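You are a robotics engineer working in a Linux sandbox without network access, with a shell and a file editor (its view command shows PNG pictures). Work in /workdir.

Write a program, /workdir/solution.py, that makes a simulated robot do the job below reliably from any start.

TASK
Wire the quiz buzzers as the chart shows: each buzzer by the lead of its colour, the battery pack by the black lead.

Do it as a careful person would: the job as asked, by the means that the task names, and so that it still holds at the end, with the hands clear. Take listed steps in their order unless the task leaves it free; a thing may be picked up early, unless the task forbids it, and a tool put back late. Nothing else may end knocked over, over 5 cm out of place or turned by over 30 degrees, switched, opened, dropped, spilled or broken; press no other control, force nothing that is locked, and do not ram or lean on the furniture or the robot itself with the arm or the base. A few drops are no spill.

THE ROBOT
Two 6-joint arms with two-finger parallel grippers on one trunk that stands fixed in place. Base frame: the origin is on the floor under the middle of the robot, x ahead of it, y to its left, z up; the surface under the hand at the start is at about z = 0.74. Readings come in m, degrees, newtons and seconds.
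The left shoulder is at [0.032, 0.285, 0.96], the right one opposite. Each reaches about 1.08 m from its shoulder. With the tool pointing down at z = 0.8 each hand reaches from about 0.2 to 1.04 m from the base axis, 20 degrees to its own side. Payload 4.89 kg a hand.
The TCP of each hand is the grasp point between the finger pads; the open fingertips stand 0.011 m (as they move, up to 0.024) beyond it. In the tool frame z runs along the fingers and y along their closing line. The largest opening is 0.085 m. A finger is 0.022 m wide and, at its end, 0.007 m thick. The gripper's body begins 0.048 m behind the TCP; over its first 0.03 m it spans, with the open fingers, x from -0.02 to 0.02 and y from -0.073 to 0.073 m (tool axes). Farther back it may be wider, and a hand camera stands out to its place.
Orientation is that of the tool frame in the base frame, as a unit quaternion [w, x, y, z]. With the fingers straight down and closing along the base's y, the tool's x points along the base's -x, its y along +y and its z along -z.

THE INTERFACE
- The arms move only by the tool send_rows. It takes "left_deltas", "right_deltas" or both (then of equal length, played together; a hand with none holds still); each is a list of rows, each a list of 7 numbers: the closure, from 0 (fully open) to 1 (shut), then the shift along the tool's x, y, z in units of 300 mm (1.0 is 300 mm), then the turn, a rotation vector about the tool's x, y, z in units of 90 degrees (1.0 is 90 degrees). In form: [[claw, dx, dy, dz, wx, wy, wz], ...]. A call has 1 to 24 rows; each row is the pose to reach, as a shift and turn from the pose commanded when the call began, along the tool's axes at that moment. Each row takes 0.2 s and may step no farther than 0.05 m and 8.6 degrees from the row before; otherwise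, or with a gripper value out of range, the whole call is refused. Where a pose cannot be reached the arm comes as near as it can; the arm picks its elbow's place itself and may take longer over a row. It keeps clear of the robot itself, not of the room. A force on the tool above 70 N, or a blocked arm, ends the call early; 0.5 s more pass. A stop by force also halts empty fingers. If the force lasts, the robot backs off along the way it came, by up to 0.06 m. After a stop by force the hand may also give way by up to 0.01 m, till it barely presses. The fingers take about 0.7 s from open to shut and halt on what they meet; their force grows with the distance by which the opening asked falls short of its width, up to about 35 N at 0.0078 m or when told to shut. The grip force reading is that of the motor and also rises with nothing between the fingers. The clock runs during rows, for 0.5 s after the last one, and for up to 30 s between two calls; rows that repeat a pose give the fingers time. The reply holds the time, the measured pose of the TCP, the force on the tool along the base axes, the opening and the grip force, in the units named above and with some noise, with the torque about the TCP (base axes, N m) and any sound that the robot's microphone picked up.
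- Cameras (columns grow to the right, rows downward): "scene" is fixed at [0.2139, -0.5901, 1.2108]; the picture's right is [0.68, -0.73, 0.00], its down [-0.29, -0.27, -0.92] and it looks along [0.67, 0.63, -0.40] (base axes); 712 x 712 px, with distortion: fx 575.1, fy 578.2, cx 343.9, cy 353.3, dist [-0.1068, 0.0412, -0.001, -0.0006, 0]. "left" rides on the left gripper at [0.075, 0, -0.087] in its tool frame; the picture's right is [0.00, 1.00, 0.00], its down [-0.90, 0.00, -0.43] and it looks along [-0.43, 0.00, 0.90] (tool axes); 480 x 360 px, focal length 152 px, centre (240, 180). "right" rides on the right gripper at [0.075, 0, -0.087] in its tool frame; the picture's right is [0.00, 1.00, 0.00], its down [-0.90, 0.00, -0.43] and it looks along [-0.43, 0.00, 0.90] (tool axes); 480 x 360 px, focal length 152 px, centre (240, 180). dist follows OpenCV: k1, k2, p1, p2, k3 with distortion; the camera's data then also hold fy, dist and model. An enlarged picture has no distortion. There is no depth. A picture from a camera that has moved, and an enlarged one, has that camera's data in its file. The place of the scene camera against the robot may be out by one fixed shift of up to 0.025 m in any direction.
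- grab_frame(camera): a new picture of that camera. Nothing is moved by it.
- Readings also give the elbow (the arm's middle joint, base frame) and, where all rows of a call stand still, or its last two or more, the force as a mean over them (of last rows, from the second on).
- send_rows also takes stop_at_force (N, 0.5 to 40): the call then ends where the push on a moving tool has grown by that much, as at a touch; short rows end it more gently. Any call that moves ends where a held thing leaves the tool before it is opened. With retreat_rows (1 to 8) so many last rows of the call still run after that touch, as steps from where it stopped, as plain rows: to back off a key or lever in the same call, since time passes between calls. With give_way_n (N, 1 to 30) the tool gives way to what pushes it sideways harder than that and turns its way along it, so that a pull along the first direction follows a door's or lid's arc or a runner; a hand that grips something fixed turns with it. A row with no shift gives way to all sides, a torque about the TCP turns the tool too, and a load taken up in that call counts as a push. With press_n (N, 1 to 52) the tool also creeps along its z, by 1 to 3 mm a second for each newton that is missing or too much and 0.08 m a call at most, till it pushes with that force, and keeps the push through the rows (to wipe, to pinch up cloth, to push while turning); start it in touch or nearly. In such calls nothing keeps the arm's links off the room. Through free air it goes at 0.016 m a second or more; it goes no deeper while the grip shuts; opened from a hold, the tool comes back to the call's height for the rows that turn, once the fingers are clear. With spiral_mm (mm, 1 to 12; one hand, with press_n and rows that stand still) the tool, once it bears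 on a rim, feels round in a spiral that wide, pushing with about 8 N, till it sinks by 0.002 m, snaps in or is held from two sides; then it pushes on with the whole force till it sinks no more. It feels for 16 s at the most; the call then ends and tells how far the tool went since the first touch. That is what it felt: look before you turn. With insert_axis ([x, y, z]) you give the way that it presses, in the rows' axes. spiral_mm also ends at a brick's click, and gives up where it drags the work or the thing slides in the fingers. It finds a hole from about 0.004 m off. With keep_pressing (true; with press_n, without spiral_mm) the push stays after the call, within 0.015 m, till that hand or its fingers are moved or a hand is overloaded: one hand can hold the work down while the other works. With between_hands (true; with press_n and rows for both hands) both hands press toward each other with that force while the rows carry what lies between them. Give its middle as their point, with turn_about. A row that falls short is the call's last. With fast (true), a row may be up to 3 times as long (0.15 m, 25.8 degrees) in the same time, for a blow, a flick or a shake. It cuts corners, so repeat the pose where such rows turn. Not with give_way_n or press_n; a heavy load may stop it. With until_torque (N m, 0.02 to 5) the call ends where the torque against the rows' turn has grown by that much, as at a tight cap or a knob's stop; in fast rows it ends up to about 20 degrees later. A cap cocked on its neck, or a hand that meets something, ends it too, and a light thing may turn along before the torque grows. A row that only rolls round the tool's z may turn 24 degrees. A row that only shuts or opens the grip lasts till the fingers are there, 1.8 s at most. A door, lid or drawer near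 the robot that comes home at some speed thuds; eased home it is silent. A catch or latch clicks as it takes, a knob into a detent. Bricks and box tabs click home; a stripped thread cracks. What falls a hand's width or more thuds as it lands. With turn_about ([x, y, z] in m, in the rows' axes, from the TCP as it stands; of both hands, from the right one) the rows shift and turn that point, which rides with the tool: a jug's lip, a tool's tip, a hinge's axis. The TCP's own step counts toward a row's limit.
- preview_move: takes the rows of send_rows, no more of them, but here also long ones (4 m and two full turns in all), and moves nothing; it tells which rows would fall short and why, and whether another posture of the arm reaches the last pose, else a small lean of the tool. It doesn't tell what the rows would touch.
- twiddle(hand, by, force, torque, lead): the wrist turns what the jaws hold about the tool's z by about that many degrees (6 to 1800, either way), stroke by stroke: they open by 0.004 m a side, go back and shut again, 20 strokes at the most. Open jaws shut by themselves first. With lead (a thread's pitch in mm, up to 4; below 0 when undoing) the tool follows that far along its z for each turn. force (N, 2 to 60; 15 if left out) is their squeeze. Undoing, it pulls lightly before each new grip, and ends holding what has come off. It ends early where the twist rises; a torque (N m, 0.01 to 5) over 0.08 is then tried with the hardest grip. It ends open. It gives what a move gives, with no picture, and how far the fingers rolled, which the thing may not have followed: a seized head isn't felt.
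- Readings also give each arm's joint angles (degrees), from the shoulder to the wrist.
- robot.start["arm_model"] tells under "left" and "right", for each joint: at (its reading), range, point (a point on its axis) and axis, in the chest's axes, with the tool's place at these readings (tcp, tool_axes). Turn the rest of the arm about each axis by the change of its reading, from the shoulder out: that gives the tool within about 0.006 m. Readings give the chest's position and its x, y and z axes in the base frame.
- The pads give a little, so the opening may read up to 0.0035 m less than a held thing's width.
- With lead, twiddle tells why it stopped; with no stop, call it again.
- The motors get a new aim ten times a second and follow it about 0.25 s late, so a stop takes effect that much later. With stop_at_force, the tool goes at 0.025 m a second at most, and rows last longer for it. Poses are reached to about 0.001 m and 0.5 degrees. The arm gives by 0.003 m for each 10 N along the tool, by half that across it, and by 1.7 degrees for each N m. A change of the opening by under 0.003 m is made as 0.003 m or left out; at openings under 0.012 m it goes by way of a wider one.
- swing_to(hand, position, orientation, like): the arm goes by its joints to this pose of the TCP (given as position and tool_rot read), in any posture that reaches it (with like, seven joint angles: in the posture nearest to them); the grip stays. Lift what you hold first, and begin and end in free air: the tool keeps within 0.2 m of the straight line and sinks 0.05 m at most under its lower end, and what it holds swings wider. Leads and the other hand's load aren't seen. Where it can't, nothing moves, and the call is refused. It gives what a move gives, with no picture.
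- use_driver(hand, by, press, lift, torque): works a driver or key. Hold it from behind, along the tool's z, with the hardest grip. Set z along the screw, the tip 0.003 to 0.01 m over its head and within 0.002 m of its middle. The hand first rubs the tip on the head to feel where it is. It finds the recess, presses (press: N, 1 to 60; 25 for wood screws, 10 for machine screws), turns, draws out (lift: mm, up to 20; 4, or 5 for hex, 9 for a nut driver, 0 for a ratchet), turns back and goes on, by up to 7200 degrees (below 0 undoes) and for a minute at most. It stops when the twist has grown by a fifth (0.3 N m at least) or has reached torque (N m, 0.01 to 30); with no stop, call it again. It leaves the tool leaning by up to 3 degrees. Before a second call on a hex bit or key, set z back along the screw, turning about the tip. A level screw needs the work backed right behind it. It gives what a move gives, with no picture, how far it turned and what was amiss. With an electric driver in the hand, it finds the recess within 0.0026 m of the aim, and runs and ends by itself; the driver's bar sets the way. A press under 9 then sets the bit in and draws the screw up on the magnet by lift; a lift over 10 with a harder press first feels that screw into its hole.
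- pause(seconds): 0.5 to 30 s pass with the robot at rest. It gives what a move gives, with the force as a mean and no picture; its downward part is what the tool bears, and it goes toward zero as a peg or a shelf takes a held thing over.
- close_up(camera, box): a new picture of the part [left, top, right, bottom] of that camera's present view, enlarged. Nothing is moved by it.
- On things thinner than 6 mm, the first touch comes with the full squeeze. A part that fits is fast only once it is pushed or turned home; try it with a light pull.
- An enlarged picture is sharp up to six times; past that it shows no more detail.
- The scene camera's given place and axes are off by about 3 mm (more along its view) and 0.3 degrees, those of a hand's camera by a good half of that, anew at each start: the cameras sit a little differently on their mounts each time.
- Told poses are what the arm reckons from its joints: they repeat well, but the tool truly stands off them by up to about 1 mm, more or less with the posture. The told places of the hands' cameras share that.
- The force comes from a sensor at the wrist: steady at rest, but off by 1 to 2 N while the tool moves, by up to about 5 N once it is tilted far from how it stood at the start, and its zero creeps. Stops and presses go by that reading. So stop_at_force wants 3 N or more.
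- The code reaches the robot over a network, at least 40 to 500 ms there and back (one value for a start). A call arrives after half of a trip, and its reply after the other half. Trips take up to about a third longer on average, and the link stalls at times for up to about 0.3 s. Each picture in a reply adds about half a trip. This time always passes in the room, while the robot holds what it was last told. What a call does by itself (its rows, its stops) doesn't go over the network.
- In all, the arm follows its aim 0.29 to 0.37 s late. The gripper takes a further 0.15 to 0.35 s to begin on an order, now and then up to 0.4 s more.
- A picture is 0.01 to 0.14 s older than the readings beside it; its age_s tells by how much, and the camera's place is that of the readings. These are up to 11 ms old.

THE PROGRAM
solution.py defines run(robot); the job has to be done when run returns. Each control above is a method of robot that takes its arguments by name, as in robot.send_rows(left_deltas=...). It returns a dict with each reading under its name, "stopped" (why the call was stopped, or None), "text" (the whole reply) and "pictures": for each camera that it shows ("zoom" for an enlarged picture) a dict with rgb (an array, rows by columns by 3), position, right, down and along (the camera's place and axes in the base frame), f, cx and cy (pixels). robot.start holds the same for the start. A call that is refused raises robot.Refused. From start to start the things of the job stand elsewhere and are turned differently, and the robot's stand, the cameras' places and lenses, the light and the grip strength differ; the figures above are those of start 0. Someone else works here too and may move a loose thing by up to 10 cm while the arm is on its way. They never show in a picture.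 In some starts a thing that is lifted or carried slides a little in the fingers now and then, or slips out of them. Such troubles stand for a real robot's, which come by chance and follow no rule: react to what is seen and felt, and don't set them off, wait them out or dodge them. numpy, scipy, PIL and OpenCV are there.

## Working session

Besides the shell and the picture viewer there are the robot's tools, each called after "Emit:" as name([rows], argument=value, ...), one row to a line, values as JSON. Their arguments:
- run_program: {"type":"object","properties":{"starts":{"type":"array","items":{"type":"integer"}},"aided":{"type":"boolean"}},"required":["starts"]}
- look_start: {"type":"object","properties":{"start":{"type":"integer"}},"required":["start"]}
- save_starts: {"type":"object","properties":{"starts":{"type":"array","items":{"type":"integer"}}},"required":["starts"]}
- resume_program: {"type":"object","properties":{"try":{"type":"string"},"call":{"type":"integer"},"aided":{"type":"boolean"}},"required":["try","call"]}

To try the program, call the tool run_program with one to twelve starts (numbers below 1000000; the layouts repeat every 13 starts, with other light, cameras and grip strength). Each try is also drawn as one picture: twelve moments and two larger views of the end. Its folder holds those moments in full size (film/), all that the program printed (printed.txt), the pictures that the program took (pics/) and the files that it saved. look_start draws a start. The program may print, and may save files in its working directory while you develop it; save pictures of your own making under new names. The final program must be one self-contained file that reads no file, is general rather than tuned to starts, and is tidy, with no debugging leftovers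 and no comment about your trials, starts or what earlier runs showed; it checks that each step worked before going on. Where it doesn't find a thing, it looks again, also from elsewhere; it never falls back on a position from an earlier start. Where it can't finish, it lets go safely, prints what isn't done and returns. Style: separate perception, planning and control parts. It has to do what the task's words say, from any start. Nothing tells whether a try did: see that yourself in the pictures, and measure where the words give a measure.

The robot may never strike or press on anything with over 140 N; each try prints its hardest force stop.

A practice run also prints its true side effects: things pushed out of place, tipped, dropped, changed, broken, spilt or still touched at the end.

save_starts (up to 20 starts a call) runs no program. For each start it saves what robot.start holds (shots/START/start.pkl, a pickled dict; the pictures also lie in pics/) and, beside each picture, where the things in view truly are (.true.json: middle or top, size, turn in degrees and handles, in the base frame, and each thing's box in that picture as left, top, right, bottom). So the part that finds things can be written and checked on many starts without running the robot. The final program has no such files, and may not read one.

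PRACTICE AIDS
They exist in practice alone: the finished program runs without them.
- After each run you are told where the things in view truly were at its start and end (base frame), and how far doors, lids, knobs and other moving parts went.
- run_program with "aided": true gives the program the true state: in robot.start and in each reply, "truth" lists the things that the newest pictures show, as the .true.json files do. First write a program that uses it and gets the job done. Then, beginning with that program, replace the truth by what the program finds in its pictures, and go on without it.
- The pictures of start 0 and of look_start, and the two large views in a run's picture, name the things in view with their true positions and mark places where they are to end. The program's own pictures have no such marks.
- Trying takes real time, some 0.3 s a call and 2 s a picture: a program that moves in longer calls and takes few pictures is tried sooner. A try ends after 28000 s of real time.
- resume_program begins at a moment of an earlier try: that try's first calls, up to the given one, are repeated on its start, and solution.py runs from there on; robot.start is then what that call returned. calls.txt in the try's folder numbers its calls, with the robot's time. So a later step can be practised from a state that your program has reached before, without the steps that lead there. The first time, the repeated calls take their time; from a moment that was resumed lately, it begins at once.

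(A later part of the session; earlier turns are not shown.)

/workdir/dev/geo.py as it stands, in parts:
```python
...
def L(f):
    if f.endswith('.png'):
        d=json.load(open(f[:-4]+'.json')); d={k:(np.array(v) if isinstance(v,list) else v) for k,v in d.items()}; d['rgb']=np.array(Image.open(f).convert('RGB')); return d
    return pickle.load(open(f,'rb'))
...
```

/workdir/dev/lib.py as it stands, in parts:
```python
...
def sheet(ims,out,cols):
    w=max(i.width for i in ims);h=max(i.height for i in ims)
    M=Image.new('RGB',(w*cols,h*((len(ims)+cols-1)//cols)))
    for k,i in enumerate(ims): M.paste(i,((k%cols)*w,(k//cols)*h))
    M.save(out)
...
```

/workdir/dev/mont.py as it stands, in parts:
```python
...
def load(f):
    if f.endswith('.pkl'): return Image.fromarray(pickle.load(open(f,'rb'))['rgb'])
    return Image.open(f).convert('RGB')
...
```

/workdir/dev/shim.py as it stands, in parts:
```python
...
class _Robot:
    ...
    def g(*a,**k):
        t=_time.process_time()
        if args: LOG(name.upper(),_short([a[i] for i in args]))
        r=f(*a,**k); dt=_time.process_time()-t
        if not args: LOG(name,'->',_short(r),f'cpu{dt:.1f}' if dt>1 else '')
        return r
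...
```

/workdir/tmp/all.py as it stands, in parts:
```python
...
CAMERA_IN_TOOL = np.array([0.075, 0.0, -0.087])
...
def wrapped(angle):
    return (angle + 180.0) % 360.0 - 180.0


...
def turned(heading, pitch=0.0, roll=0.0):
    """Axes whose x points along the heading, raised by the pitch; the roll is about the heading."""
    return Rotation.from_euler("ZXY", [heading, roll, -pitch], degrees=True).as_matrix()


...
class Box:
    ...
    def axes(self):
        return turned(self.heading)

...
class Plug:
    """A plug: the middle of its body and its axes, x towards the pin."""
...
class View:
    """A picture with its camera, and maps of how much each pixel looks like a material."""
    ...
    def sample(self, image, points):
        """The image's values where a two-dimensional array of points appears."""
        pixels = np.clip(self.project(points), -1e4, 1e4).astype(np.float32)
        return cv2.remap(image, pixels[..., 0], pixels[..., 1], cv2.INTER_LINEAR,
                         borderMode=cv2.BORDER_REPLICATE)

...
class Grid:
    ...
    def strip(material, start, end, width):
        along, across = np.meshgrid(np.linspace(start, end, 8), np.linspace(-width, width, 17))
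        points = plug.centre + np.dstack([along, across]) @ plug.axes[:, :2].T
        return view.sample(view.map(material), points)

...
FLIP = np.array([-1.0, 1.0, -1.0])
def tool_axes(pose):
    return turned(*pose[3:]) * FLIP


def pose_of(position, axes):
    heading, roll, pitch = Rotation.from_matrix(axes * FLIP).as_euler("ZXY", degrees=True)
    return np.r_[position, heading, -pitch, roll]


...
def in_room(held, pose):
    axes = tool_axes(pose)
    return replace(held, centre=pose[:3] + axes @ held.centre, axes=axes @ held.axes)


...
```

View /workdir/runs/011_start13/film.png

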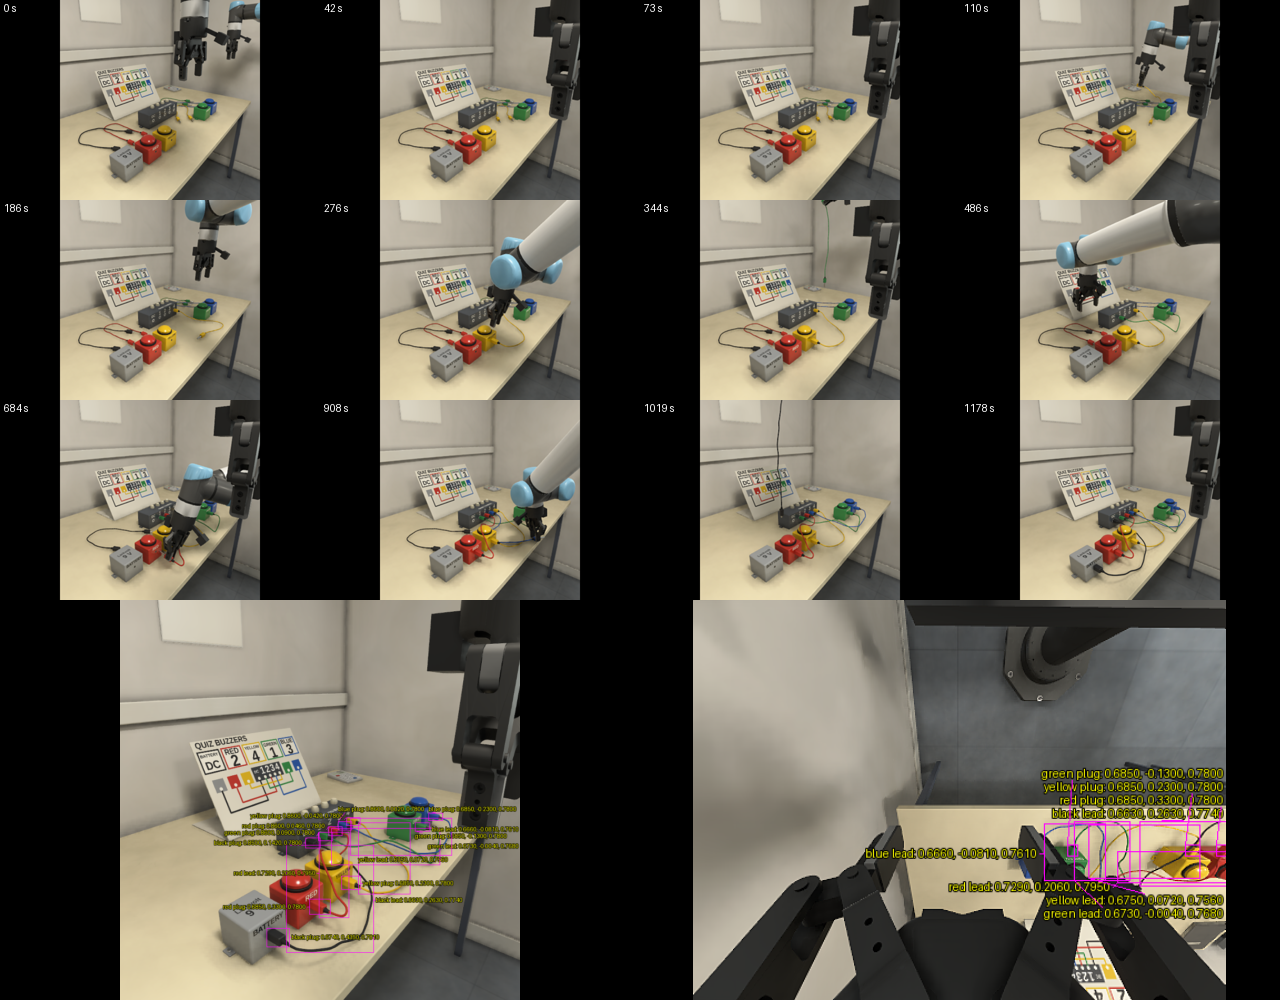

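```bash
cd /workdir && dev/lg 011_start3 61 112 190; echo; dev/lg 011_start7 66 92 190
```

```text
[61] TRUTH [([0.819, -0.039, 0.851], 90), ([0.586, 0.008, 0.748], 90)] [ 0.8052 -0.0396  0.8753 -0.      3.0932  0.    ]
[62]  r 5 g6 [0.8048, -0.0398, 0.804] F [0.1, -0.4, -0.1] w 0.0168 
[63] colour_share -> 0.91 
[63] held_offset -> [ 0.0023 -0.0025] 
[63] find_socket -> unit socket 4[865.2 -45.  780. ] 
[64]  r 3 g6 [0.8144, -0.0426, 0.8034] F [-0.3, -0.3, -0.4] w 0.0168 
[65]  r 6 SP [0.8487, -0.0424, 0.8053] F [-2.0, -0.9, 2.4] T [-0.01, -0.07, -0.05] w 0.0165 went: [0.0205, 0.0005, 0.0011] | heard: snap | stop 6: sank
[65] push_home -> True 
[66]  r 3  [0.8487, -0.0424, 0.8053] F [-0.3, -0.2, 0.2] w 0.022 
[67] TRUE home [0.86, -0.042, 0.78] 89 -90.0 tcp [ 0.8487 -0.0424  0.8053  0.0044 -2.177  -0.2291]
[68]  r 3  [0.8487, -0.0423, 0.8053] F [-0.3, 0.1, 0.1] w 0.0165 
[69]  r 11  [0.8131, -0.0431, 0.8048] F [0.5, -0.3, -0.6] w 0.016 heard: pop
[70]  r 3  [0.82, -0.0421, 0.8048] F [0.3, -0.1, 0.3] w 0.016 
[71]  r 3  [0.8251, -0.0426, 0.8058] F [-0.5, -0.9, -1.8] w 0.016 
[72]  r 3  [0.8288, -0.0422, 0.8057] F [-2.7, -1.0, -0.2] w 0.016 
[73]  r 3  [0.8322, -0.0422, 0.8054] F [-2.9, -1.2, 1.5] w 0.016 
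[74]  r 3  [0.8359, -0.0423, 0.8054] F [-3.8, -2.2, 1.0] w 0.016 
[75]  r 3  [0.8367, -0.0421, 0.8055] F [-10.8, -2.2, 2.9] w 0.016 
[76]  r 3  [0.8384, -0.0425, 0.8055] F [-16.7, -3.8, 3.8] w 0.016 
[77]  r 3  [0.8453, -0.0424, 0.8052] F [-9.0, -2.6, 1.3] w 0.016 
[78]  r 3  [0.8454, -0.0423, 0.8053] F [-4.4, -1.9, -0.2] w 0.016 
[79]  r 3  [0.8457, -0.0423, 0.8055] F [-11.9, -3.7, 2.5] w 0.016 
[80]  r 3  [0.8486, -0.0422, 0.8052] F [-10.2, -2.6, 3.0] w 0.016 heard: snap
[81] TRUE profile [0.86, -0.042, 0.78] 89 -90.0 tcp [ 0.8486 -0.0422  0.8052 -0.1125 -2.0623 -0.1166]
[82]  r 3  [0.8485, -0.0421, 0.8052] F [-0.2, -0.3, 0.4] w 0.022 
[83]  r 3 g6 [0.8511, -0.0435, 0.8041] F [-0.2, -0.7, 0.6] w 0.022 
[84]  r 3 g6 [0.8496, -0.042, 0.8054] F [0.1, -0.5, -0.4] w 0.022 
[85]  r 3  [0.8495, -0.0421, 0.8054] F [-0.5, -1.1, -0.2] w 0.016 
[86]  r 11  [0.8127, -0.0423, 0.8059] F [0.2, -0.3, -0.4] w 0.016 heard: pop
[87]  r 3 g6 [0.811, -0.0432, 0.8017] F [0.3, -0.8, 0.4] w 0.016 
[88]  r 3 g6 [0.8125, -0.0431, 0.8024] F [-0.1, -0.3, 0.5] w 0.016 
[89]  r 20 P [0.8386, -0.0423, 0.804] F [-23.9, -1.0, 7.2] T [-0.01, 0.45, -0.01] w 0.016 
[90] TRUE jam [0.849, -0.042, 0.779] 91 -90.0 tcp [ 0.8386 -0.0423  0.804   0.003  -1.4896 -0.2291]
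[91]  r 20 {press_n: 25.0, give_way_n: 1.5} [0.8512, -0.0423, 0.8056] F [-22.6, 0.3, 1.4] T [0.04, 0.18, -0.03] w 0.016 heard: snap
[91] TRIAL [2.0, 0.0, -1.0, -1.5] plain(10) pgive!
[92]  r 3  [0.851, -0.0423, 0.8054] F [0.3, -0.2, 0.6] w 0.022 
[93]  r 3 g6 [0.8523, -0.0425, 0.806] F [0.4, -0.9, 0.6] w 0.0215 stop 3: FORCE
[94]  r 3  [0.8518, -0.0425, 0.8052] F [-1.2, -1.3, 0.9] w 0.016 
[95]  r 11  [0.8132, -0.0424, 0.8053] F [0.5, -0.4, 0.2] w 0.016 heard: pop
[96]  r 3 g6 [0.814, -0.0424, 0.8072] F [-0.3, -0.1, -0.2] w 0.016 
[97]  r 3 g6 [0.8152, -0.0422, 0.8068] F [-0.2, 0.4, 0.1] w 0.016 
[98]  r 6 SP [0.8343, -0.0417, 0.8087] F [-2.0, -0.8, 0.3] T [0.02, -0.09, 0.0] w 0.016 went: [0.0018, 0.0005, 0.0008] | stop 6: sank
[99] TRUE jam [0.84, -0.042, 0.783] 84 -91.0 tcp [ 0.8343 -0.0417  0.8087 -0.6256 -8.5994 -0.8516]
[100]  r 12 {give_way_n: 1.0} [0.8342, -0.0417, 0.8086] F [-2.4, -1.2, -0.2] w 0.016 
[101]  r 12 P [0.8348, -0.0414, 0.8087] F [-28.1, -5.7, 4.6] T [-0.02, 0.09, -0.04] w 0.016 
[102]  r 3  [0.8346, -0.0414, 0.8084] F [-0.9, -0.3, 0.3] w 0.0208 
[103]  r 3  [0.8345, -0.0427, 0.8125] F [-2.8, -3.5, 8.7] w 0.0 
[104]  r 12 P [0.8404, -0.0412, 0.8128] F [0.8, 0.8, 1.0] T [0.04, 0.0, 0.0] w 0.0 stop 3: the held thing left the tool
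[105]  r 24 P [0.853, -0.0422, 0.8136] F [-32.2, -8.5, 5.6] T [0.09, -0.34, -0.16] w 0.0 
[106]  r 20 {press_n: 25.0, give_way_n: 1.5} [0.8535, -0.0479, 0.8167] F [-22.6, -0.7, -0.8] T [-0.02, -0.09, -0.03] w 0.0 
[107]  r 24 P [0.8534, -0.0487, 0.8169] F [-33.6, -2.5, 1.0] T [-0.01, -0.04, -0.12] w 0.0 
[108]  r 16 {give_way_n: 1.5, stop_at_force: 25.0} [0.8534, -0.0488, 0.8169] F [-36.4, -1.5, 0.7] w 0.0 
[109]  r 12 {press_n: 35.0} [0.8534, -0.0488, 0.817] F [-37.6, -1.5, 1.9] T [0.07, -0.09, -0.12] w 0.0 
[110]  r 3  [0.8527, -0.0471, 0.8172] F [-3.2, 2.2, 0.7] w 0.0215 
[111]  r 4 g6 [0.8529, -0.0465, 0.8179] F [-6.1, -1.9, 2.5] w 0.022 stop 2: FORCE
[112]  r 3  [0.8526, -0.0467, 0.8167] F [-0.1, -0.5, 0.2] w 0.0 

[66]  l 5 g6 [0.7926, 0.0433, 0.804] F [0.4, -0.1, 0.4] w 0.0165 
[67] colour_share -> 0.89 
[67] held_offset -> [ 0.001  -0.0021] 
[67] find_socket -> unit socket 2[869.7  43.  780. ] 
[68]  l 3 g6 [0.8034, 0.0454, 0.804] F [-0.5, -0.2, -0.1] w 0.0165 
[69]  l 3 g6 [0.804, 0.0444, 0.8037] F [-0.4, -0.5, -0.1] w 0.0165 
[70]  l 6 SP [0.8433, 0.0446, 0.8054] F [-1.2, 0.1, -0.3] T [-0.02, 0.02, -0.01] w 0.0161 went: [0.0307, -0.0001, 0.0011] | heard: snap | stop 6: sank
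[70] push_home -> True 
[71]  l 3  [0.8432, 0.0445, 0.8053] F [0.0, 0.2, -0.4] w 0.022 
[72] TRUE home [0.86, 0.046, 0.78] 90 -90.0 tcp [ 0.8432  0.0445  0.8053  0.2176 -2.2904  0.5773]
[73]  l 3  [0.8432, 0.0445, 0.8054] F [-0.2, 0.2, -0.1] w 0.0161 
[74]  l 11  [0.8079, 0.0446, 0.8052] F [0.2, -0.3, -0.3] w 0.0161 heard: pop
[75]  l 3  [0.8146, 0.0447, 0.8053] F [-0.2, -0.3, 0.0] w 0.0161 
[76]  l 3  [0.8189, 0.0443, 0.8055] F [-0.8, -0.2, -0.3] w 0.0161 
[77]  l 3  [0.8236, 0.0447, 0.8055] F [-2.4, -0.8, -0.4] w 0.0161 
[78]  l 3  [0.8257, 0.0445, 0.8054] F [-6.8, 0.3, 0.4] w 0.0161 
[79]  l 3  [0.8309, 0.0445, 0.805] F [-3.5, 0.7, 0.1] w 0.0161 
[80]  l 3  [0.832, 0.0445, 0.8052] F [-9.1, 0.5, 1.1] w 0.0161 
[81]  l 3  [0.8333, 0.0444, 0.8056] F [-14.1, 1.4, 1.9] w 0.0161 
[82]  l 3  [0.8388, 0.0444, 0.8053] F [-9.6, 0.8, 1.0] w 0.0161 
[83]  l 3  [0.8388, 0.0444, 0.8053] F [-9.5, 0.8, 0.9] w 0.0161 
[84]  l 3  [0.842, 0.0449, 0.8053] F [-9.4, 1.2, 1.6] w 0.0161 heard: snap
[85] TRUE profile [0.858, 0.046, 0.78] 90 -90.0 tcp [ 0.842   0.0449  0.8053 -0.012  -2.4061  0.5727]
[86]  l 3  [0.842, 0.0449, 0.8053] F [-0.2, -0.2, 0.1] w 0.022 
[87]  l 3 g6 [0.8457, 0.0443, 0.8055] F [-0.2, -0.2, -0.5] w 0.022 
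[88]  l 3 g6 [0.843, 0.0442, 0.8053] F [-0.1, 0.1, -0.6] w 0.022 
[89]  l 3  [0.8429, 0.0442, 0.8053] F [0.1, 0.0, -0.5] w 0.0161 
[90]  l 11  [0.8076, 0.0448, 0.8052] F [-0.3, 0.0, -0.1] w 0.0161 heard: pop
[91]  l 3 g6 [0.8055, 0.0445, 0.8051] F [0.4, 0.2, 0.2] w 0.0161 
[92]  l 3 g6 [0.8064, 0.044, 0.8049] F [-0.2, 0.0, 0.0] w 0.0161 
```

```bash
cd /workdir && dev/lg 011_start7 101 140 150 | grep -v " g6 "; grep TAKE runs/011_start7/log.txt; echo; dev/lg 011_start18 304 329 170 | grep -v "colour_share"
```

```text
[101]  l 6 SP [0.8325, 0.0434, 0.8067] F [-4.3, 0.3, -0.2] T [0.08, -0.04, -0.02] w 0.0161 went: [0.008, 0.0013, -0.0016] | stop 6: sank
[102] TRUE jam [0.842, 0.045, 0.781] 87 -88.0 tcp [  0.8325   0.0434   0.8067   1.7009 -14.8161   1.1462]
[103]  l 3  [0.8325, 0.0434, 0.8067] F [0.1, -0.5, -1.3] w 0.0209 
[104]  l 3  [0.8325, 0.0434, 0.8067] F [-0.3, -0.3, -1.3] w 0.0161 
[105]  l 12 P [0.8326, 0.0434, 0.8067] F [-4.2, 0.0, 1.1] T [0.08, 0.09, -0.02] w 0.0161 
[106]  l 16 {give_way_n: 1.5, stop_at_force: 25.0} [0.8338, 0.0434, 0.8068] F [-3.8, -1.9, 1.5] w 0.0161 
[107]  l 24 P [0.8358, 0.0435, 0.8061] F [-4.8, -2.2, 2.0] T [0.02, 0.03, -0.12] w 0.0161 
[108]  l 20 {press_n: 25.0, give_way_n: 1.5} [0.8363, 0.0436, 0.8061] F [-4.0, -4.4, 2.0] T [-0.03, 0.03, -0.17] w 0.0161 
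[109]  l 12 {press_n: 35.0} [0.8363, 0.0436, 0.8059] F [-4.1, -4.2, 2.0] T [-0.07, 0.01, -0.16] w 0.0161 
[110]  l 24 P [0.8371, 0.0435, 0.8059] F [-11.6, -4.5, 4.2] T [-0.1, 0.47, -0.49] w 0.0165 
[111]  l 12 {give_way_n: 1.0} [0.837, 0.0439, 0.8059] F [0.7, -0.2, -0.2] w 0.0161 
[112]  l 12 P [0.8371, 0.044, 0.806] F [-1.4, -2.2, 0.2] T [-0.01, 0.03, -0.1] w 0.0161 
[113]  l 3  [0.8378, 0.0448, 0.8058] F [-0.5, -0.2, -0.2] w 0.022 
[116]  l 3  [0.838, 0.0441, 0.8051] F [-0.4, 0.4, 0.1] w 0.0161 
[117]  l 12 P [0.8511, 0.044, 0.8055] F [-27.1, 7.1, 3.1] T [0.07, -0.46, -0.17] w 0.0161 heard: snap
[117] TRIAL [-4.0, 3.0, 1.0, -1.5] spiral(11) regrip(11) give(9) cone2(7) pgive(7) hard(7) cone4(6) relax(6) true regrip!
[118]  l 3  [0.8511, 0.044, 0.8054] F [-0.2, 0.1, -0.4] w 0.022 
[121]  l 3  [0.843, 0.0446, 0.8051] F [-0.2, -0.3, -0.4] w 0.0161 
[122]  l 11  [0.8075, 0.0446, 0.8051] F [-0.1, -0.1, -0.3] w 0.0161 heard: pop
[125]  l 6 {press_n: 10.0, spiral_mm: 4.0} [0.8307, 0.0441, 0.8063] F [-1.3, 0.3, -1.3] T [0.04, -0.05, 0.01] w 0.0161 went: [0.0063, -0.0001, 0.0006]
[126]  l 12 P [0.8345, 0.0439, 0.8061] F [-24.2, 3.4, 1.9] T [0.08, 0.25, 0.12] w 0.0161 
[127] TRUE jam [0.85, 0.046, 0.781] 89 -90.0 tcp [ 0.8345  0.0439  0.8061  0.0307 -4.9288  1.9511]
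[128]  l 12 {press_n: 35.0} [0.8498, 0.0437, 0.8049] F [-32.5, 5.9, 1.3] T [0.17, 0.44, 0.05] w 0.0161 heard: snap
[128] TRIAL [0.0, 0.0, -1.0, 1.5] spiral10(13) P(9) hard!
[129]  l 3  [0.8497, 0.0437, 0.8048] F [0.0, -0.1, -0.6] w 0.022 
[131]  l 3  [0.8499, 0.0437, 0.8048] F [-0.9, 2.0, -0.5] w 0.0161 
[132]  l 11  [0.8074, 0.0444, 0.8052] F [0.1, 0.1, -0.3] w 0.0161 heard: pop
[135]  l 20 P [0.8253, 0.0416, 0.8004] F [-25.8, 3.5, 4.9] T [0.05, 0.33, 0.18] w 0.0161 
[136] TRUE jam [0.838, 0.044, 0.777] 96 -86.0 tcp [0.8253 0.0416 0.8004 3.5776 2.4419 1.0708]
[137]  l 24 P [0.8287, 0.0424, 0.8001] F [-23.3, 4.3, 3.5] T [0.17, 0.36, -0.06] w 0.0161 
[138]  l 16 {give_way_n: 1.5, stop_at_force: 25.0} [0.8518, 0.0438, 0.8041] F [-2.1, 0.3, 1.7] w 0.0161 stop 15: FORCE
[139]  l 12 {press_n: 35.0} [0.8519, 0.0438, 0.8041] F [-33.7, 8.2, 6.4] T [-0.14, -0.46, -0.55] w 0.0161 
[140]  l 3  [0.8518, 0.0439, 0.8041] F [-0.1, -0.2, -0.3] w 0.0209 
[46 t92] TAKE (left, red[814.  144.2 748. ]h166.7p0.0, G[824.3 147.7 771.1][167.   3.  14.]w34)

[304] measure_plug -> blue[591.3  96.8 748. ]h-102.9p-0.0 
[304] choose_grasp -> G[593.  104.2 768. ][-103.   10.    0.]w28 
[304] TAKE (left, blue[591.3  96.8 748. ]h-102.9p-0.0, G[593.  104.2 768. ][-103.   10.    0.]w28)
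[305]  l 19  [0.5968, 0.1224, 0.8754] F [0.9, 0.4, 0.0] w 0.0284 
[306]  l 5 g6 [0.5947, 0.1098, 0.802] F [1.0, 0.3, 0.9] w 0.0284 
[308]  l 4 g6 [0.593, 0.1039, 0.7685] F [0.2, -0.3, 0.1] w 0.0284 
[309]  l 3  [0.593, 0.1039, 0.7686] F [0.3, 0.1, 0.0] w 0.0158 
[310] held_offset -> [0.0071 0.0007] 
[311]  l 8 g9 [0.5944, 0.1131, 0.8746] F [0.8, 0.3, 0.1] w 0.0158 
[312]  l 18 g6 [0.6257, -0.2279, 0.8759] F [0.7, 0.3, 0.4] w 0.0158 
[313]  l 6 g6 [0.6261, -0.2282, 0.7998] F [1.5, -0.1, 2.0] w 0.0158 
[314] held_offset -> [0.0086 0.0004] 
[314] find_socket -> None 
[315]  l 3 g6 [0.6343, -0.2279, 0.8] F [0.8, 0.4, 0.9] w 0.0158 
[316]  l 3 g6 [0.6344, -0.2278, 0.8] F [0.9, 0.9, 0.1] w 0.0158 
[317]  l 6 SP [0.6381, -0.2296, 0.8003] F [-5.9, 0.7, -0.1] T [0.08, 0.29, 0.08] w 0.0158 went: [0.0001, -0.0009, 0.0002]
[317] push_home -> False 
[318]  l 3 g25 [0.6317, -0.2296, 0.8016] F [1.3, 0.2, 0.8] w 0.0158 
[319]  l 3 g6 [0.6245, -0.2279, 0.8] F [0.9, 0.2, 1.1] w 0.0158 
[320] held_offset -> [0.008  0.0003] 
[320] find_socket -> None 
[321]  l 3 g6 [0.6352, -0.2279, 0.805] F [1.2, 0.0, -0.1] w 0.0158 
[322]  l 6 SP [0.6378, -0.229, 0.8046] F [-5.5, -2.7, 2.3] T [0.16, 0.13, -0.04] w 0.0158 went: [-0.0001, -0.0006, 0.0]
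[322] push_home -> False 
[323]  l 3 g25 [0.6311, -0.2279, 0.8039] F [1.5, 0.1, 0.6] w 0.0158 
[324]  l 3 g6 [0.6255, -0.2285, 0.8005] F [1.2, 0.5, 0.9] w 0.0158 
[325] held_offset -> [0.0082 0.0006] 
[325] find_socket -> None 
[326]  l 3 g6 [0.6348, -0.2274, 0.7946] F [1.0, 0.1, -0.2] w 0.0158 
[327]  l 3 g6 [0.6347, -0.2287, 0.7951] F [1.4, -0.2, 0.2] w 0.0158 
[328]  l 6 SP [0.6381, -0.2297, 0.7958] F [-9.4, 2.5, 0.8] T [0.06, 0.14, 0.15] w 0.0158 went: [0.0001, -0.001, 0.0006]
[328] push_home -> False 
[329]  l 3 g25 [0.6316, -0.2295, 0.7965] F [1.4, 0.3, 1.1] w 0.0158 
[329] SETBACK the plug did not snap in
[329] LAY_DOWN (blue[ 693.3 -228.1  780. ])
[329] resting_pose -> [ 0.6187  0.0496  0.769  -0.053  10.      0.    ] 
```

```bash
cd /workdir && cat > dev/ins.py <<'E'
import sys,re,glob; sys.path.insert(0,'/workdir/dev')
from lib import *
# per take: grasp style, true pose in the hand at grasp and line-up, and what the presses did
def true_plug(p,col,c):
    return min([t for t in p['truth'] if t['name']==col+' plug'],key=lambda t:np.linalg.norm(np.array(t['centre'])*1000-c))
for D in sys.argv[1:]:
    lines=open(f'runs/{D}/log.txt').read().splitlines(); print('==',D); out=''; first=True
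    for k,l in enumerate(lines):
        n=int(l[1:].split()[0]) if l.startswith('[') else 0
        if 'TAKE' in l:
            m=re.search(r'\((\w)\w+, (\w+)\[(.*?)\]h(.*?)p([-\d.]+), G\[(.*?)\]\[(.*?)\]w(\d+)',l); col=m[2]; c=np.array(m[3].split(),float); g=np.array(m[6].split(),float); a=np.array(m[7].split(),float)
            print(out); out=f'{n} {m[1]} {col} z{c[2]:.0f} p{float(m[5]):.0f} G p{a[1]:.0f} r{a[2]:.0f} tw{wrapped(a[0]-float(m[4])):.0f} dz{g[2]-c[2]:.0f} |'; first=True
        if 'held_offset' in l:
            p=L(f'runs/{D}/z{n:03d}.pkl'); tcp=np.array(eval(re.search(r'(\[[^\[]*\]) F',[x for x in lines[:k] if ' rows ' in x][-1]).group(1)))*1000
            o=re.search(r'\[([^\[]*)\]\s*$',l.split('->')[1]); o=np.round(np.array(o[1].split(),float)*1000,1) if o else None
            if p.get('truth'):
                t=true_plug(p,col,tcp); tilt=t['tilt']-90; z=t['centre'][2]*1000-(10 if col!='black' else 0)*np.sin(np.radians(tilt))
                out+=f" {'grasp' if first else 'LINE'} z{z:.0f} p{tilt} {o}"
            else: out+=f" {'grasp' if first else 'LINE'} {o}"
            first=False
        if 'slid_in_height' in l: out+=' SLID'
        if 'press_n' in l: out+=' '+('S' if 'spiral' in l else 'P')+('!' if 'snap' in l else '')
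        if 'SETBACK' in l: out+=' <'+l.split('SETBACK')[1][5:25]+'>'
    print(out)
E
python3 dev/ins.py 011_start13 011_start17 011_start18
```

```text
== 011_start13

43 r yellow z748 p0 G p3 r-14 tw0 dz23 | grasp z748 p0 [-1.6  0.1] LINE z780 p0 [0.2 2.5] S!
72 l yellow z748 p0 G p10 r0 tw-0 dz20 | grasp z748 p0 [ 0.6 -0.4] LINE z780 p-1 [10.   0.5] SLID S LINE z772 p0 [ 3.6 -0. ] SLID S P P!
102 r green z748 p-0 G p3 r0 tw0 dz23 | grasp z748 p0 [0.7 0.5] LINE z780 p0 [3.5 1.4] SLID S!
131 l green z748 p-0 G p10 r0 tw-0 dz20 | grasp z748 p0 [3.2 0.4] LINE z781 p0 [5.1 0.4] S P P!
157 l red z748 p-0 G p10 r7 tw9 dz22 | grasp z750 p0 [6.6 0.3] LINE z782 p0 [8.2 0.5] S!
187 r red z748 p0 G p10 r0 tw0 dz24 | <fingers came down on>
201 r red z748 p0 G p10 r0 tw0 dz24 | grasp z751 p9 [ 3.1 -0.3] LINE z782 p9 [4.2 2.2] S LINE z782 p9 [3.8 2.3] S LINE z782 p10 [3.9 2.3] S!
237 r blue z748 p-0 G p10 r0 tw-0 dz24 | grasp z748 p0 [-0.1  0.8] LINE z780 p0 [3.3 1.8] SLID S P!
268 l blue z748 p-0 G p10 r0 tw0 dz20 | grasp z748 p-1 [2.6 0.2] LINE z781 p-1 [5.2 0.2] SLID S P P!
292 l black z748 p-0 G p3 r14 tw0 dz23 | grasp z748 p0 [ 1.9 -0.5] LINE z778 p0 [ 3.6 -1.3] S!
320 l black z748 p0 G p10 r0 tw-0 dz24 | grasp z749 p0 [4.1 0.1] LINE z781 p0 [5.2 1.7] S!
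== 011_start17

45 l red z748 p0 G p3 r0 tw9 dz19 | grasp z748 p0 [0.6 0.6] LINE z779 p11 [-0.  -1.1] S P P P P P!
79 r red z748 p-0 G p10 r0 tw-9 dz24 | grasp z748 p1 [0.8 2. ] LINE z781 p0 [ 2.7 -0.7] S P!
104 r yellow z748 p-0 G p-5 r0 tw9 dz23 | grasp z748 p1 [-0.3 -0.4] LINE z780 p4 [ 1.7 -0.4] S!
134 l yellow z748 p-0 G p10 r0 tw0 dz20 | grasp z748 p0 [0.7 0.6] LINE z780 p2 [-0.1 -0.8] S!
157 r green z748 p-0 G p3 r0 tw-0 dz19 | grasp z748 p0 [-0.   2.1] LINE z781 p2 [ 2.3 -0.9] S!
186 l green z748 p-0 G p10 r0 tw-0 dz20 | grasp z748 p1 [1.8 0.6] LINE z780 p1 [ 1.9 -0.5] S!
208 r blue z748 p-0 G p10 r0 tw-0 dz24 | grasp z748 p0 [0.3 2.3] LINE z779 p8 [ 1.3 -0.5] S!
237 l blue z748 p-0 G p10 r0 tw-0 dz20 | grasp z748 p0 [1.  0.7] LINE z780 p2 [ 1.  -0.9] S!
260 l black z748 p-0 G p10 r0 tw-9 dz20 | grasp z748 p0 [-0.4 -1.1] LINE z780 p0 [-0.5  0.6] S!
288 l black z748 p0 G p10 r0 tw0 dz20 | grasp z748 p0 [1.  0.1] LINE z780 p0 [2.8 1.1] S!
== 011_start18

48 r yellow z748 p0 G p3 r0 tw-0 dz19 | grasp z748 p1 [ 1.6 -0.6] LINE z780 p1 [4.2 2.3] SLID S!
77 l yellow z748 p0 G p10 r0 tw-0 dz20 | grasp z748 p0 [ 0.2 -0.6] LINE z779 p0 [0.6 0.3] S P!
101 l red z748 p0 G p3 r0 tw0 dz19 | grasp z748 p0 [-1.9 -0.6] LINE z781 p0 [-0.6  0.2] S!
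131 l red z748 p0 G p10 r0 tw-9 dz20 | grasp z748 p1 [ 4.8 -0.7] LINE z782 p1 [3.8 0.4] S!
155 r green z748 p0 G p10 r0 tw-0 dz20 | grasp z748 p0 [ 0.5 -0.8] LINE z780 p0 [3.2 2.2] SLID S P P! <plug is not to be se> <her its plug nor its> <plug is not to be se> <her its plug nor its> <plug is not to be se> <her its plug nor its> <her its plug nor its>
275 r blue z748 p0 G p10 r0 tw9 dz24 | grasp z748 p0 [ 2.4 -1. ] LINE z780 p1 [5.1 2.6] SLID S!
304 l blue z748 p-0 G p10 r0 tw-0 dz20 | grasp z753 p14 [7.1 0.7] LINE z784 p14 [8.6 0.4] S LINE z784 p14 [8.  0.3] S LINE z784 p14 [8.2 0.6] S <plug did not snap in>
340 l blue z748 p0 G p10 r0 tw-0 dz20 | grasp z750 p7 [ 5.2 -0.6] <lead is caught>
361 l blue z754 p5 G p15 r0 tw0 dz18 | grasp z752 p6 [-0.7  0.3] LINE z777 p1 [-0. -0.] S P P P P P P LINE z777 p2 [ 5.6 -0.1] SLID S P P P P P P LINE z772 p3 [-0.1 -0.2] S <plug did not snap in>
411 l blue z748 p0 G p10 r0 tw-0 dz20 | grasp z748 p3 [4.8 0.1] LINE z781 p3 [8.1 0.2] SLID S P P P P P P LINE z779 p5 [4.1 0.1] S P P P P P P LINE z778 p4 [4.7 0.3] S P P P P P P <plug did not snap in>
470 l blue z755 p5 G p15 r0 tw-0 dz18 | <fingers came down on>
482 l blue z755 p6 G p16 r0 tw0 dz14 | <fingers did not clos> <fingers did not clos>
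503 l black z748 p-0 G p10 r7 tw0 dz22 | grasp z748 p0 [-2.1 -0.2] LINE z779 p0 [-1.6 -0.6] S!
531 l black z759 p-14 G p-4 r0 tw-0 dz15 | grasp z753 p-14 [ 5.9 -0.6] LINE z778 p1 [10.5 -0.2] SLID S! <plug is not to be se> <her its plug nor its>
```

```bash
cd /workdir && cat > tmp/h1.py <<'E'
import sys,re,glob; sys.path.insert(0,'/workdir/dev')
from lib import *
ims=[]
for D,ns in (('011_start13',(102,72,201)),('011_start18',(304,))):
    lines=open(f'runs/{D}/log.txt').read().splitlines()
    for n0 in ns:
        k0=[k for k,l in enumerate(lines) if l.startswith(f'[{n0} ') and 'TAKE' in l][0]
        ks=[k for k in range(k0,len(lines)) if 'held_offset' in lines[k]][:2]
        pre=[k for k in range(k0,len(lines)) if 'colour_share' in lines[k]][0]
        col=re.search(r'\(\w+, (\w+)',lines[k0])[1]
        for k in [pre]+ks:
            n=int(lines[k][1:].split()[0]); p=L(f'runs/{D}/z{n:03d}.pkl')
            tcp=np.array(eval(re.search(r'(\[[^\[]*\]) F',[x for x in lines[:k] if ' rows ' in x][-1]).group(1)))
            t=min([t for t in p['truth'] if t['name']==col+' plug'],key=lambda t:np.linalg.norm(np.array(t['centre'])-tcp))
            hd=np.degrees(np.arctan2(-p['right'][0],p['right'][1])); 
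            d=(np.array(t['centre'])-tcp)@turned(hd)*1000
            print(D,n,'true in hand',np.round(d,1),'tilt',t['tilt'],lines[k].split('->')[1])
            im=Image.fromarray(p['rgb']).resize((400,300),Image.BICUBIC); ImageDraw.Draw(im).text((2,2),f'{n}',fill=(255,0,255)); ims.append(im)
sheet(ims,'tmp/a.png',3)
E
python3 tmp/h1.py
```

```text
011_start13 106 true in hand [ 25.4   0.8 -58.1] tilt 90  0.82 
011_start13 110 true in hand [ 23.2  -0.8 -23. ] tilt 90  [0.0007 0.0005] 
011_start13 120 true in hand [ 22.6   5.4 -22.4] tilt 90  [0.0035 0.0014] 
011_start13 75 true in hand [ 23.2   2.5 -54.4] tilt 90  0.85 
011_start13 78 true in hand [ 18.2  -0.4 -20. ] tilt 90  [ 0.0006 -0.0004] 
011_start13 82 true in hand [ 17.2   0.1 -19.7] tilt 89  [0.01   0.0005] 
011_start13 204 true in hand [ 24.4   4.4 -58.7] tilt 90  0.66 
011_start13 207 true in hand [ 19.1   0.2 -19.6] tilt 99  [ 0.0031 -0.0003] 
011_start13 211 true in hand [ 17.3   4.8 -19.2] tilt 99  [0.0042 0.0022] 
011_start18 307 true in hand [ 23.3   0.4 -48. ] tilt 104  0.92 
011_start18 310 true in hand [ 17.4  -0.  -13.6] tilt 104  [0.0071 0.0007] 
011_start18 314 true in hand [ 17.9   0.2 -13.8] tilt 104  [0.0086 0.0004] 
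```

View /workdir/tmp/a.png

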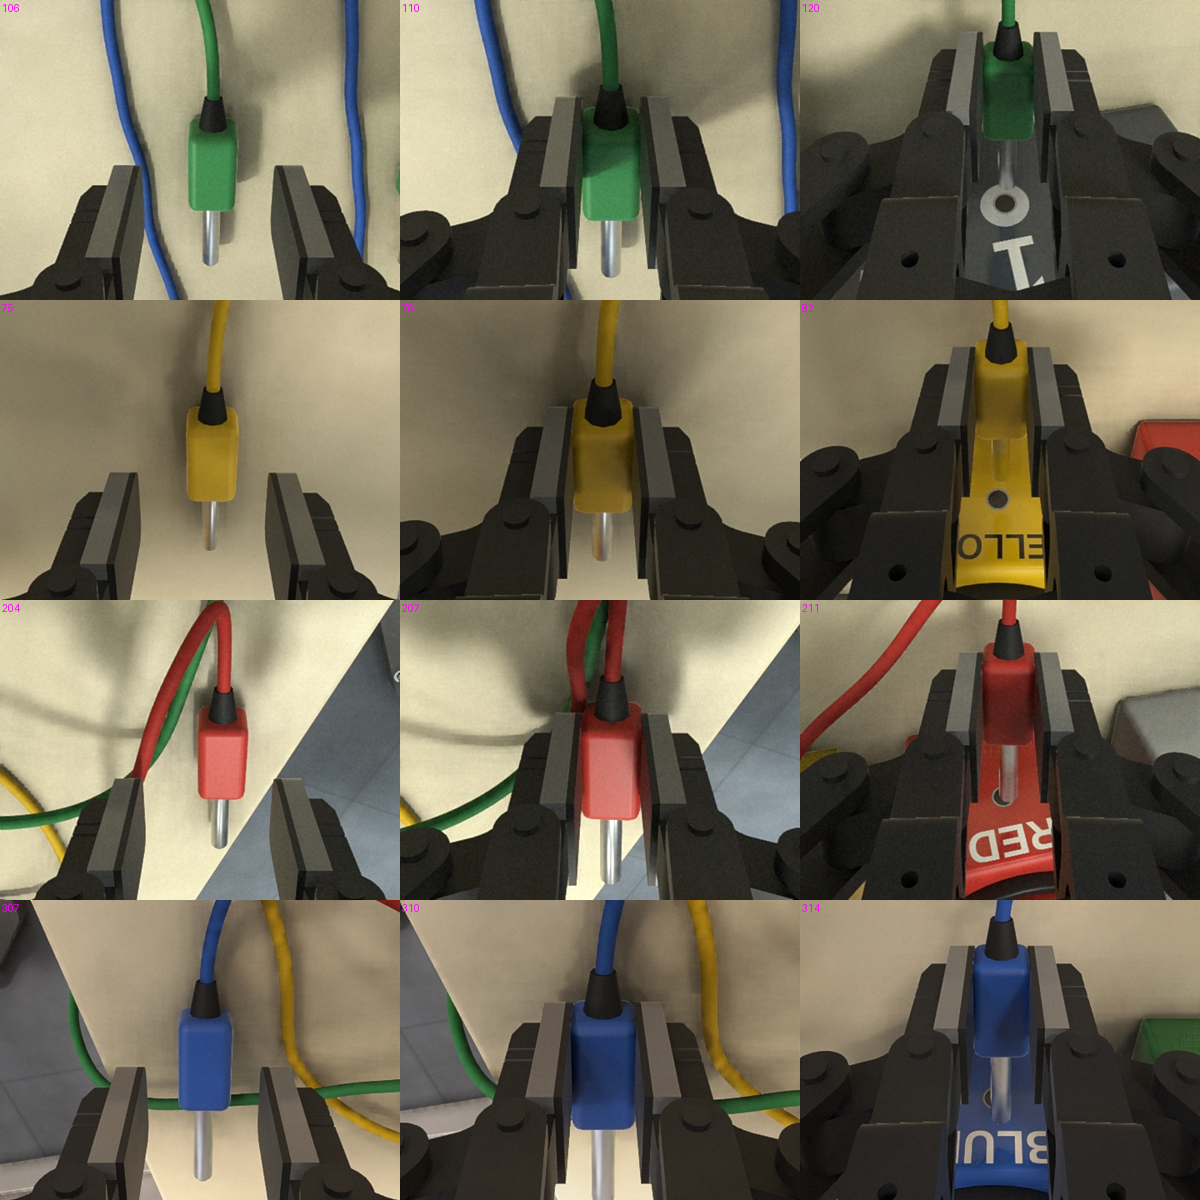

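```bash
cd /workdir && cat > tmp/h2.py <<'E'
import sys,re,glob; sys.path.insert(0,'/workdir/dev')
from lib import *
for D in ('011_start17',):
    lines=open(f'runs/{D}/log.txt').read().splitlines()
    for side in 'lr':
      for k,l in enumerate(lines):
        if 'held_offset' not in l: continue
        r=[x for x in lines[:k] if ' rows ' in x][-1]
        if f'rows {side}' not in r: continue
        n=int(l[1:].split()[0]); p=L(f'runs/{D}/z{n:03d}.pkl')
        tcp=np.array(eval(re.search(r'(\[[^\[]*\]) F',r).group(1)))
        A=np.array([p['right'],p['down'],p['along']]); hd=np.degrees(np.arctan2(-p['right'][0],p['right'][1]))
        print(side,n,f'{hd:.0f}',np.round(A@(tcp-p['position'])*1000,1),'f',round(p['f'],1),round(p['cx'],1),round(p['cy'],1),l.split('->')[1])
E
python3 tmp/h2.py; python3 -c "
import pickle,numpy as np
for s in range(4):
  d=pickle.load(open(f'/workdir/shots/{s}/start.pkl','rb'))
  for h in ('left','right'):
    p=d['pictures'][h]; print(s,h,np.round((np.array(p['position'])-d[h+'_position'])*1000,1),np.round(p['right'],4),np.round(p['along'],4),d[h+'_tool_rot'],p['f'],p['cx'],p['cy'])
"
```

```text
l 52 -178 [ -0.8  30.  112.1] f 609.3 240.0 48.0  [0.0006 0.0006] 
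l 62 0 [  0.7  29.6 111.2] f 532.4 238.3 -17.5  [-0.     -0.0011] 
l 141 -134 [ -1.   29.8 111.6] f 609.3 240.0 68.0  [0.0007 0.0006] 
l 145 0 [  0.3  29.5 111.3] f 532.4 241.7 7.0  [-0.0001 -0.0008] 
l 193 -143 [ -0.9  29.7 111.8] f 609.3 240.0 68.0  [0.0018 0.0006] 
l 197 0 [  0.1  29.4 111.5] f 532.4 241.7 7.0  [ 0.0019 -0.0005] 
l 244 -171 [ -1.1  30.  111.6] f 609.3 240.0 68.0  [0.001  0.0007] 
l 249 -0 [  0.5  29.6 111.4] f 532.4 238.3 7.0  [ 0.001  -0.0009] 
l 267 179 [ -0.9  29.8 111.6] f 609.3 240.0 68.0  [-0.0004 -0.0011] 
l 277 0 [  0.4  29.6 111.6] f 532.4 241.7 31.5  [-0.0005  0.0006] 
l 295 119 [ -0.2  30.9 111.8] f 609.3 240.0 68.0  [0.001  0.0001] 
l 299 -0 [  0.4  29.7 111.3] f 532.4 241.7 28.0  [0.0028 0.0011] 
r 86 -168 [ -1.6  31.7 111. ] f 609.3 236.0 80.0  [0.0008 0.002 ] 
r 91 -0 [  1.2  29.8 109.4] f 532.4 238.3 17.5  [ 0.0027 -0.0007] 
r 111 -152 [ -1.7  31.1 110.4] f 609.3 236.0 48.0  [-0.0003 -0.0004] 
r 121 -0 [  0.9  29.  109.7] f 532.4 238.3 -31.5  [ 0.0017 -0.0004] 
r 164 -152 [ -1.8  31.4 110.5] f 609.3 236.0 52.0  [-0.      0.0021] 
r 174 0 [  1.2  29.3 109.6] f 532.4 238.3 -21.0  [ 0.0023 -0.0009] 
r 215 -158 [ -1.9  31.1 110.8] f 609.3 236.0 80.0  [0.0003 0.0023] 
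r 225 0 [  0.8  29.6 109.6] f 532.4 238.3 14.0  [ 0.0013 -0.0005] 
0 left [-74.6   0.8  87.6] [9.0e-04 1.0e+00 1.1e-03] [ 4.303e-01  6.000e-04 -9.027e-01] [0.0, 0.0, 1.0, 0.0] 152.3 240.0 180.0
0 right [-74.8   2.4  86. ] [6.0e-04 1.0e+00 1.1e-03] [ 4.307e-01  8.000e-04 -9.025e-01] [0.0, 0.0, 1.0, 0.0] 152.3 240.0 180.0
1 left [-74.8  -0.5  88.3] [ 1.1e-03  1.0e+00 -5.0e-04] [ 4.293e-01 -9.000e-04 -9.031e-01] [-0.001, 0.0, 1.0, -0.001] 152.3 240.0 180.0
1 right [-73.4  -1.1  86. ] [0.0019 1.     0.002 ] [ 4.307e-01  9.000e-04 -9.025e-01] [0.0, 0.001, 1.0, 0.001] 152.3 240.0 180.0
2 left [-75.5   0.   87.7] [-9.e-04  1.e+00  0.e+00] [ 4.301e-01  5.000e-04 -9.028e-01] [0.0, 0.0, 1.0, 0.0] 152.3 240.0 180.0
2 right [-75.7  -1.2  86.5] [-1.4e-03  1.0e+00  2.0e-04] [ 4.300e-01  8.000e-04 -9.028e-01] [0.0, 0.0, 1.0, 0.0] 152.3 240.0 180.0
3 left [-74.8  -0.7  87.8] [0.0035 1.     0.0022] [ 4.294e-01  5.000e-04 -9.032e-01] [0.0, 0.002, 1.0, 0.002] 152.3 240.0 180.0
3 right [-73.7  -1.2  86.2] [ 3.e-04  1.e+00 -1.e-04] [ 4.289e-01 -2.000e-04 -9.034e-01] [0.0, 0.0, 1.0, 0.0] 152.3 240.0 180.0
```

```bash
cd /workdir && cat > tmp/h2.py <<'E'
import sys,re,glob; sys.path.insert(0,'/workdir/dev')
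from lib import *
for D in ('011_start13','011_start18','011_start3','011_start7'):
    lines=open(f'runs/{D}/log.txt').read().splitlines()
    for side in 'lr':
      out=[]
      for k,l in enumerate(lines):
        if 'held_offset' not in l or 'None' in l: continue
        r=[x for x in lines[:k] if ' rows ' in x][-1]
        if f'rows {side}' not in r: continue
        n=int(l[1:].split()[0]); p=L(f'runs/{D}/z{n:03d}.pkl')
        tcp=np.array(eval(re.search(r'(\[[^\[]*\]) F',r).group(1)))
        A=np.array([p['right'],p['down'],p['along']]); hd=np.degrees(np.arctan2(-p['right'][0],p['right'][1]))
        o=np.array(l.split('->')[1].strip()[1:-1].split(),float)*1000
        out.append(f"{hd:.0f}:{o[1]:.1f}>{o[1]+(A@(tcp-p['position'])*1000)[0]:.1f}")
      print(D,side,' '.join(out[:14]))
import pickle
from scipy.spatial.transform import Rotation as R
P=[];AX=[]
for f in glob.glob('shots/*/start.pkl'):
  d=pickle.load(open(f,'rb'))
  for h in ('left','right'):
    p=d['pictures'][h]; w,x,y,z=d[h+'_tool_rot']; M=R.from_quat([x,y,z,w]).as_matrix()
    P.append((np.array(p['position'])-d[h+'_position'])@M); AX.append(np.r_[np.array(p['along'])@M,np.array(p['right'])@M,p['f']])
print(len(P),np.mean(P,0)*1000,np.std(P,0)*1000,np.mean(AX,0),np.std(AX,0))
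E
python3 tmp/h2.py
```

```text
011_start13 l 84:-0.4>0.3 -0:0.5>-0.0 -0:-0.0>-0.1 -148:0.4>0.2 -0:0.4>0.1 -169:0.3>0.1 -0:0.5>-0.0 -123:0.2>-0.2 0:0.2>0.0 -148:-0.5>-0.9 -0:-1.3>-1.4 140:0.1>0.4 -0:1.7>1.7
011_start13 r 141:0.1>1.4 0:2.5>1.4 -162:0.5>0.8 -0:1.4>0.7 113:-0.3>1.3 -0:2.2>1.6 -0:2.3>1.7 -0:2.3>1.6 -152:0.8>0.8 0:1.8>0.7
011_start18 l 95:-0.6>0.1 0:0.3>-0.1 166:-0.6>-0.2 0:0.2>-0.0 141:-0.7>0.0 0:0.4>-0.0 -103:0.7>0.1 -0:0.4>0.1 0:0.3>0.1 0:0.6>0.1 31:-0.6>-0.5 9:0.3>-0.1 0:-0.0>-0.3 0:-0.1>-0.3
011_start18 r 171:-0.6>1.1 0:2.3>0.8 171:-0.8>0.7 -0:2.2>0.6 -175:-1.0>0.3 0:2.6>0.9
011_start3 l 
011_start3 r 167:0.7>-1.2 0:-2.5>-0.8
011_start7 l -0:-2.1>-2.2
011_start7 r 
26 [ 74.7729   0.2516 -87.0639] [0.9258 1.0219 0.7562] [ -0.4302   0.0001   0.9028   0.0002   1.       0.     152.3   ] [0.0007 0.0009 0.0004 0.0012 0.     0.001  0.    ]
```

```bash
cd /workdir && cat > tmp/pins.py <<'E'
import sys,re,glob,pickle; sys.path.insert(0,'/workdir/dev')
from lib import *
cases=[]
for D in sorted(glob.glob('runs/01[01]_*')):
    lines=open(f'{D}/log.txt').read().splitlines(); first=False; tab={}
    for f in sorted(glob.glob(D+'/g*_*.pkl')): tab.setdefault(f.split('_')[-1][0],View(pickle.load(open(f,'rb'))).table_colour)
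    for k,l in enumerate(lines):
        if 'TAKE' in l:
            m=re.search(r'\((\w)\w+, (\w+)\[(.*?)\]h(.*?)p([-\d.]+), G\[(.*?)\]\[(.*?)\]w(\d+)',l); first=True
        if ('held_offset' in l or 'measure_held' in l):
            n=int(l[1:].split()[0]); p=L(f'{D}/z{n:03d}.pkl'); col=m[2]
            tcp=np.array(eval(re.search(r'(\[[^\[]*\]) F',[x for x in lines[:k] if ' rows ' in x][-1]).group(1)))
            t=min([t for t in p['truth'] if t['name']==col+' plug'],key=lambda t:np.linalg.norm(np.array(t['centre'])-tcp))
            if np.linalg.norm(np.array(t['centre'])-tcp)>0.05: continue
            # pose from the told camera, consistent with the picture
            A=np.array([p['right'],p['down'],p['along']]); M=A.T@np.array([[0,1,0],[-0.9028,0,-0.4302],[-0.4302,0,0.9028]])
            p=dict(p,position=tcp+M@CAMERA_IN_TOOL)
            pose=pose_of(tcp,M)
            if first:
                c=np.array(m[3].split(),float)/1000; g=np.r_[np.array(m[6].split(),float)/1000,np.array(m[7].split(),float)]
                held=Plug(col,(c-g[:3])@tool_axes(g)*[1,0,1],(turned(0,g[4]-float(m[5]))*FLIP).T)
            plug=in_room(held,pose)
            cases.append(dict(run=D[5:],n=n,first=first,pic=p,table=tab[m[1]],plug=(col,plug.centre,plug.axes),pose=pose,true=t)); first=False
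pickle.dump(cases,open('tmp/pins.pkl','wb')); print(len(cases),sum(c['first'] for c in cases))
for first in (True,False):
  ims=[]
  for c in cases:
    if c['first']!=first or c['plug'][0]=='black': continue
    v=View(c['pic'],c['table']); plug=Plug(*c['plug'])
    t,s=np.meshgrid(np.arange(-0.011,0.011,0.0005),np.arange(-0.035,0.07,0.0005))
    pts=plug.centre+np.dstack([s,t])@plug.axes[:,:2].T
    im=Image.fromarray(v.sample(c['pic']['rgb'],pts)); d=ImageDraw.Draw(im); d.text((1,198),f"{c['true']['tilt']-90-plug.pitch:.0f}",fill=(255,0,255)); d.line((0,160,5,160),fill=(255,0,255)); ims.append(im)
  sheet(ims,f'tmp/pin{int(first)}.png',28)
sheet([Image.open('tmp/pin1.png')],'tmp/a.png',1)
E
python3 tmp/pins.py
```

```text
197 106
```

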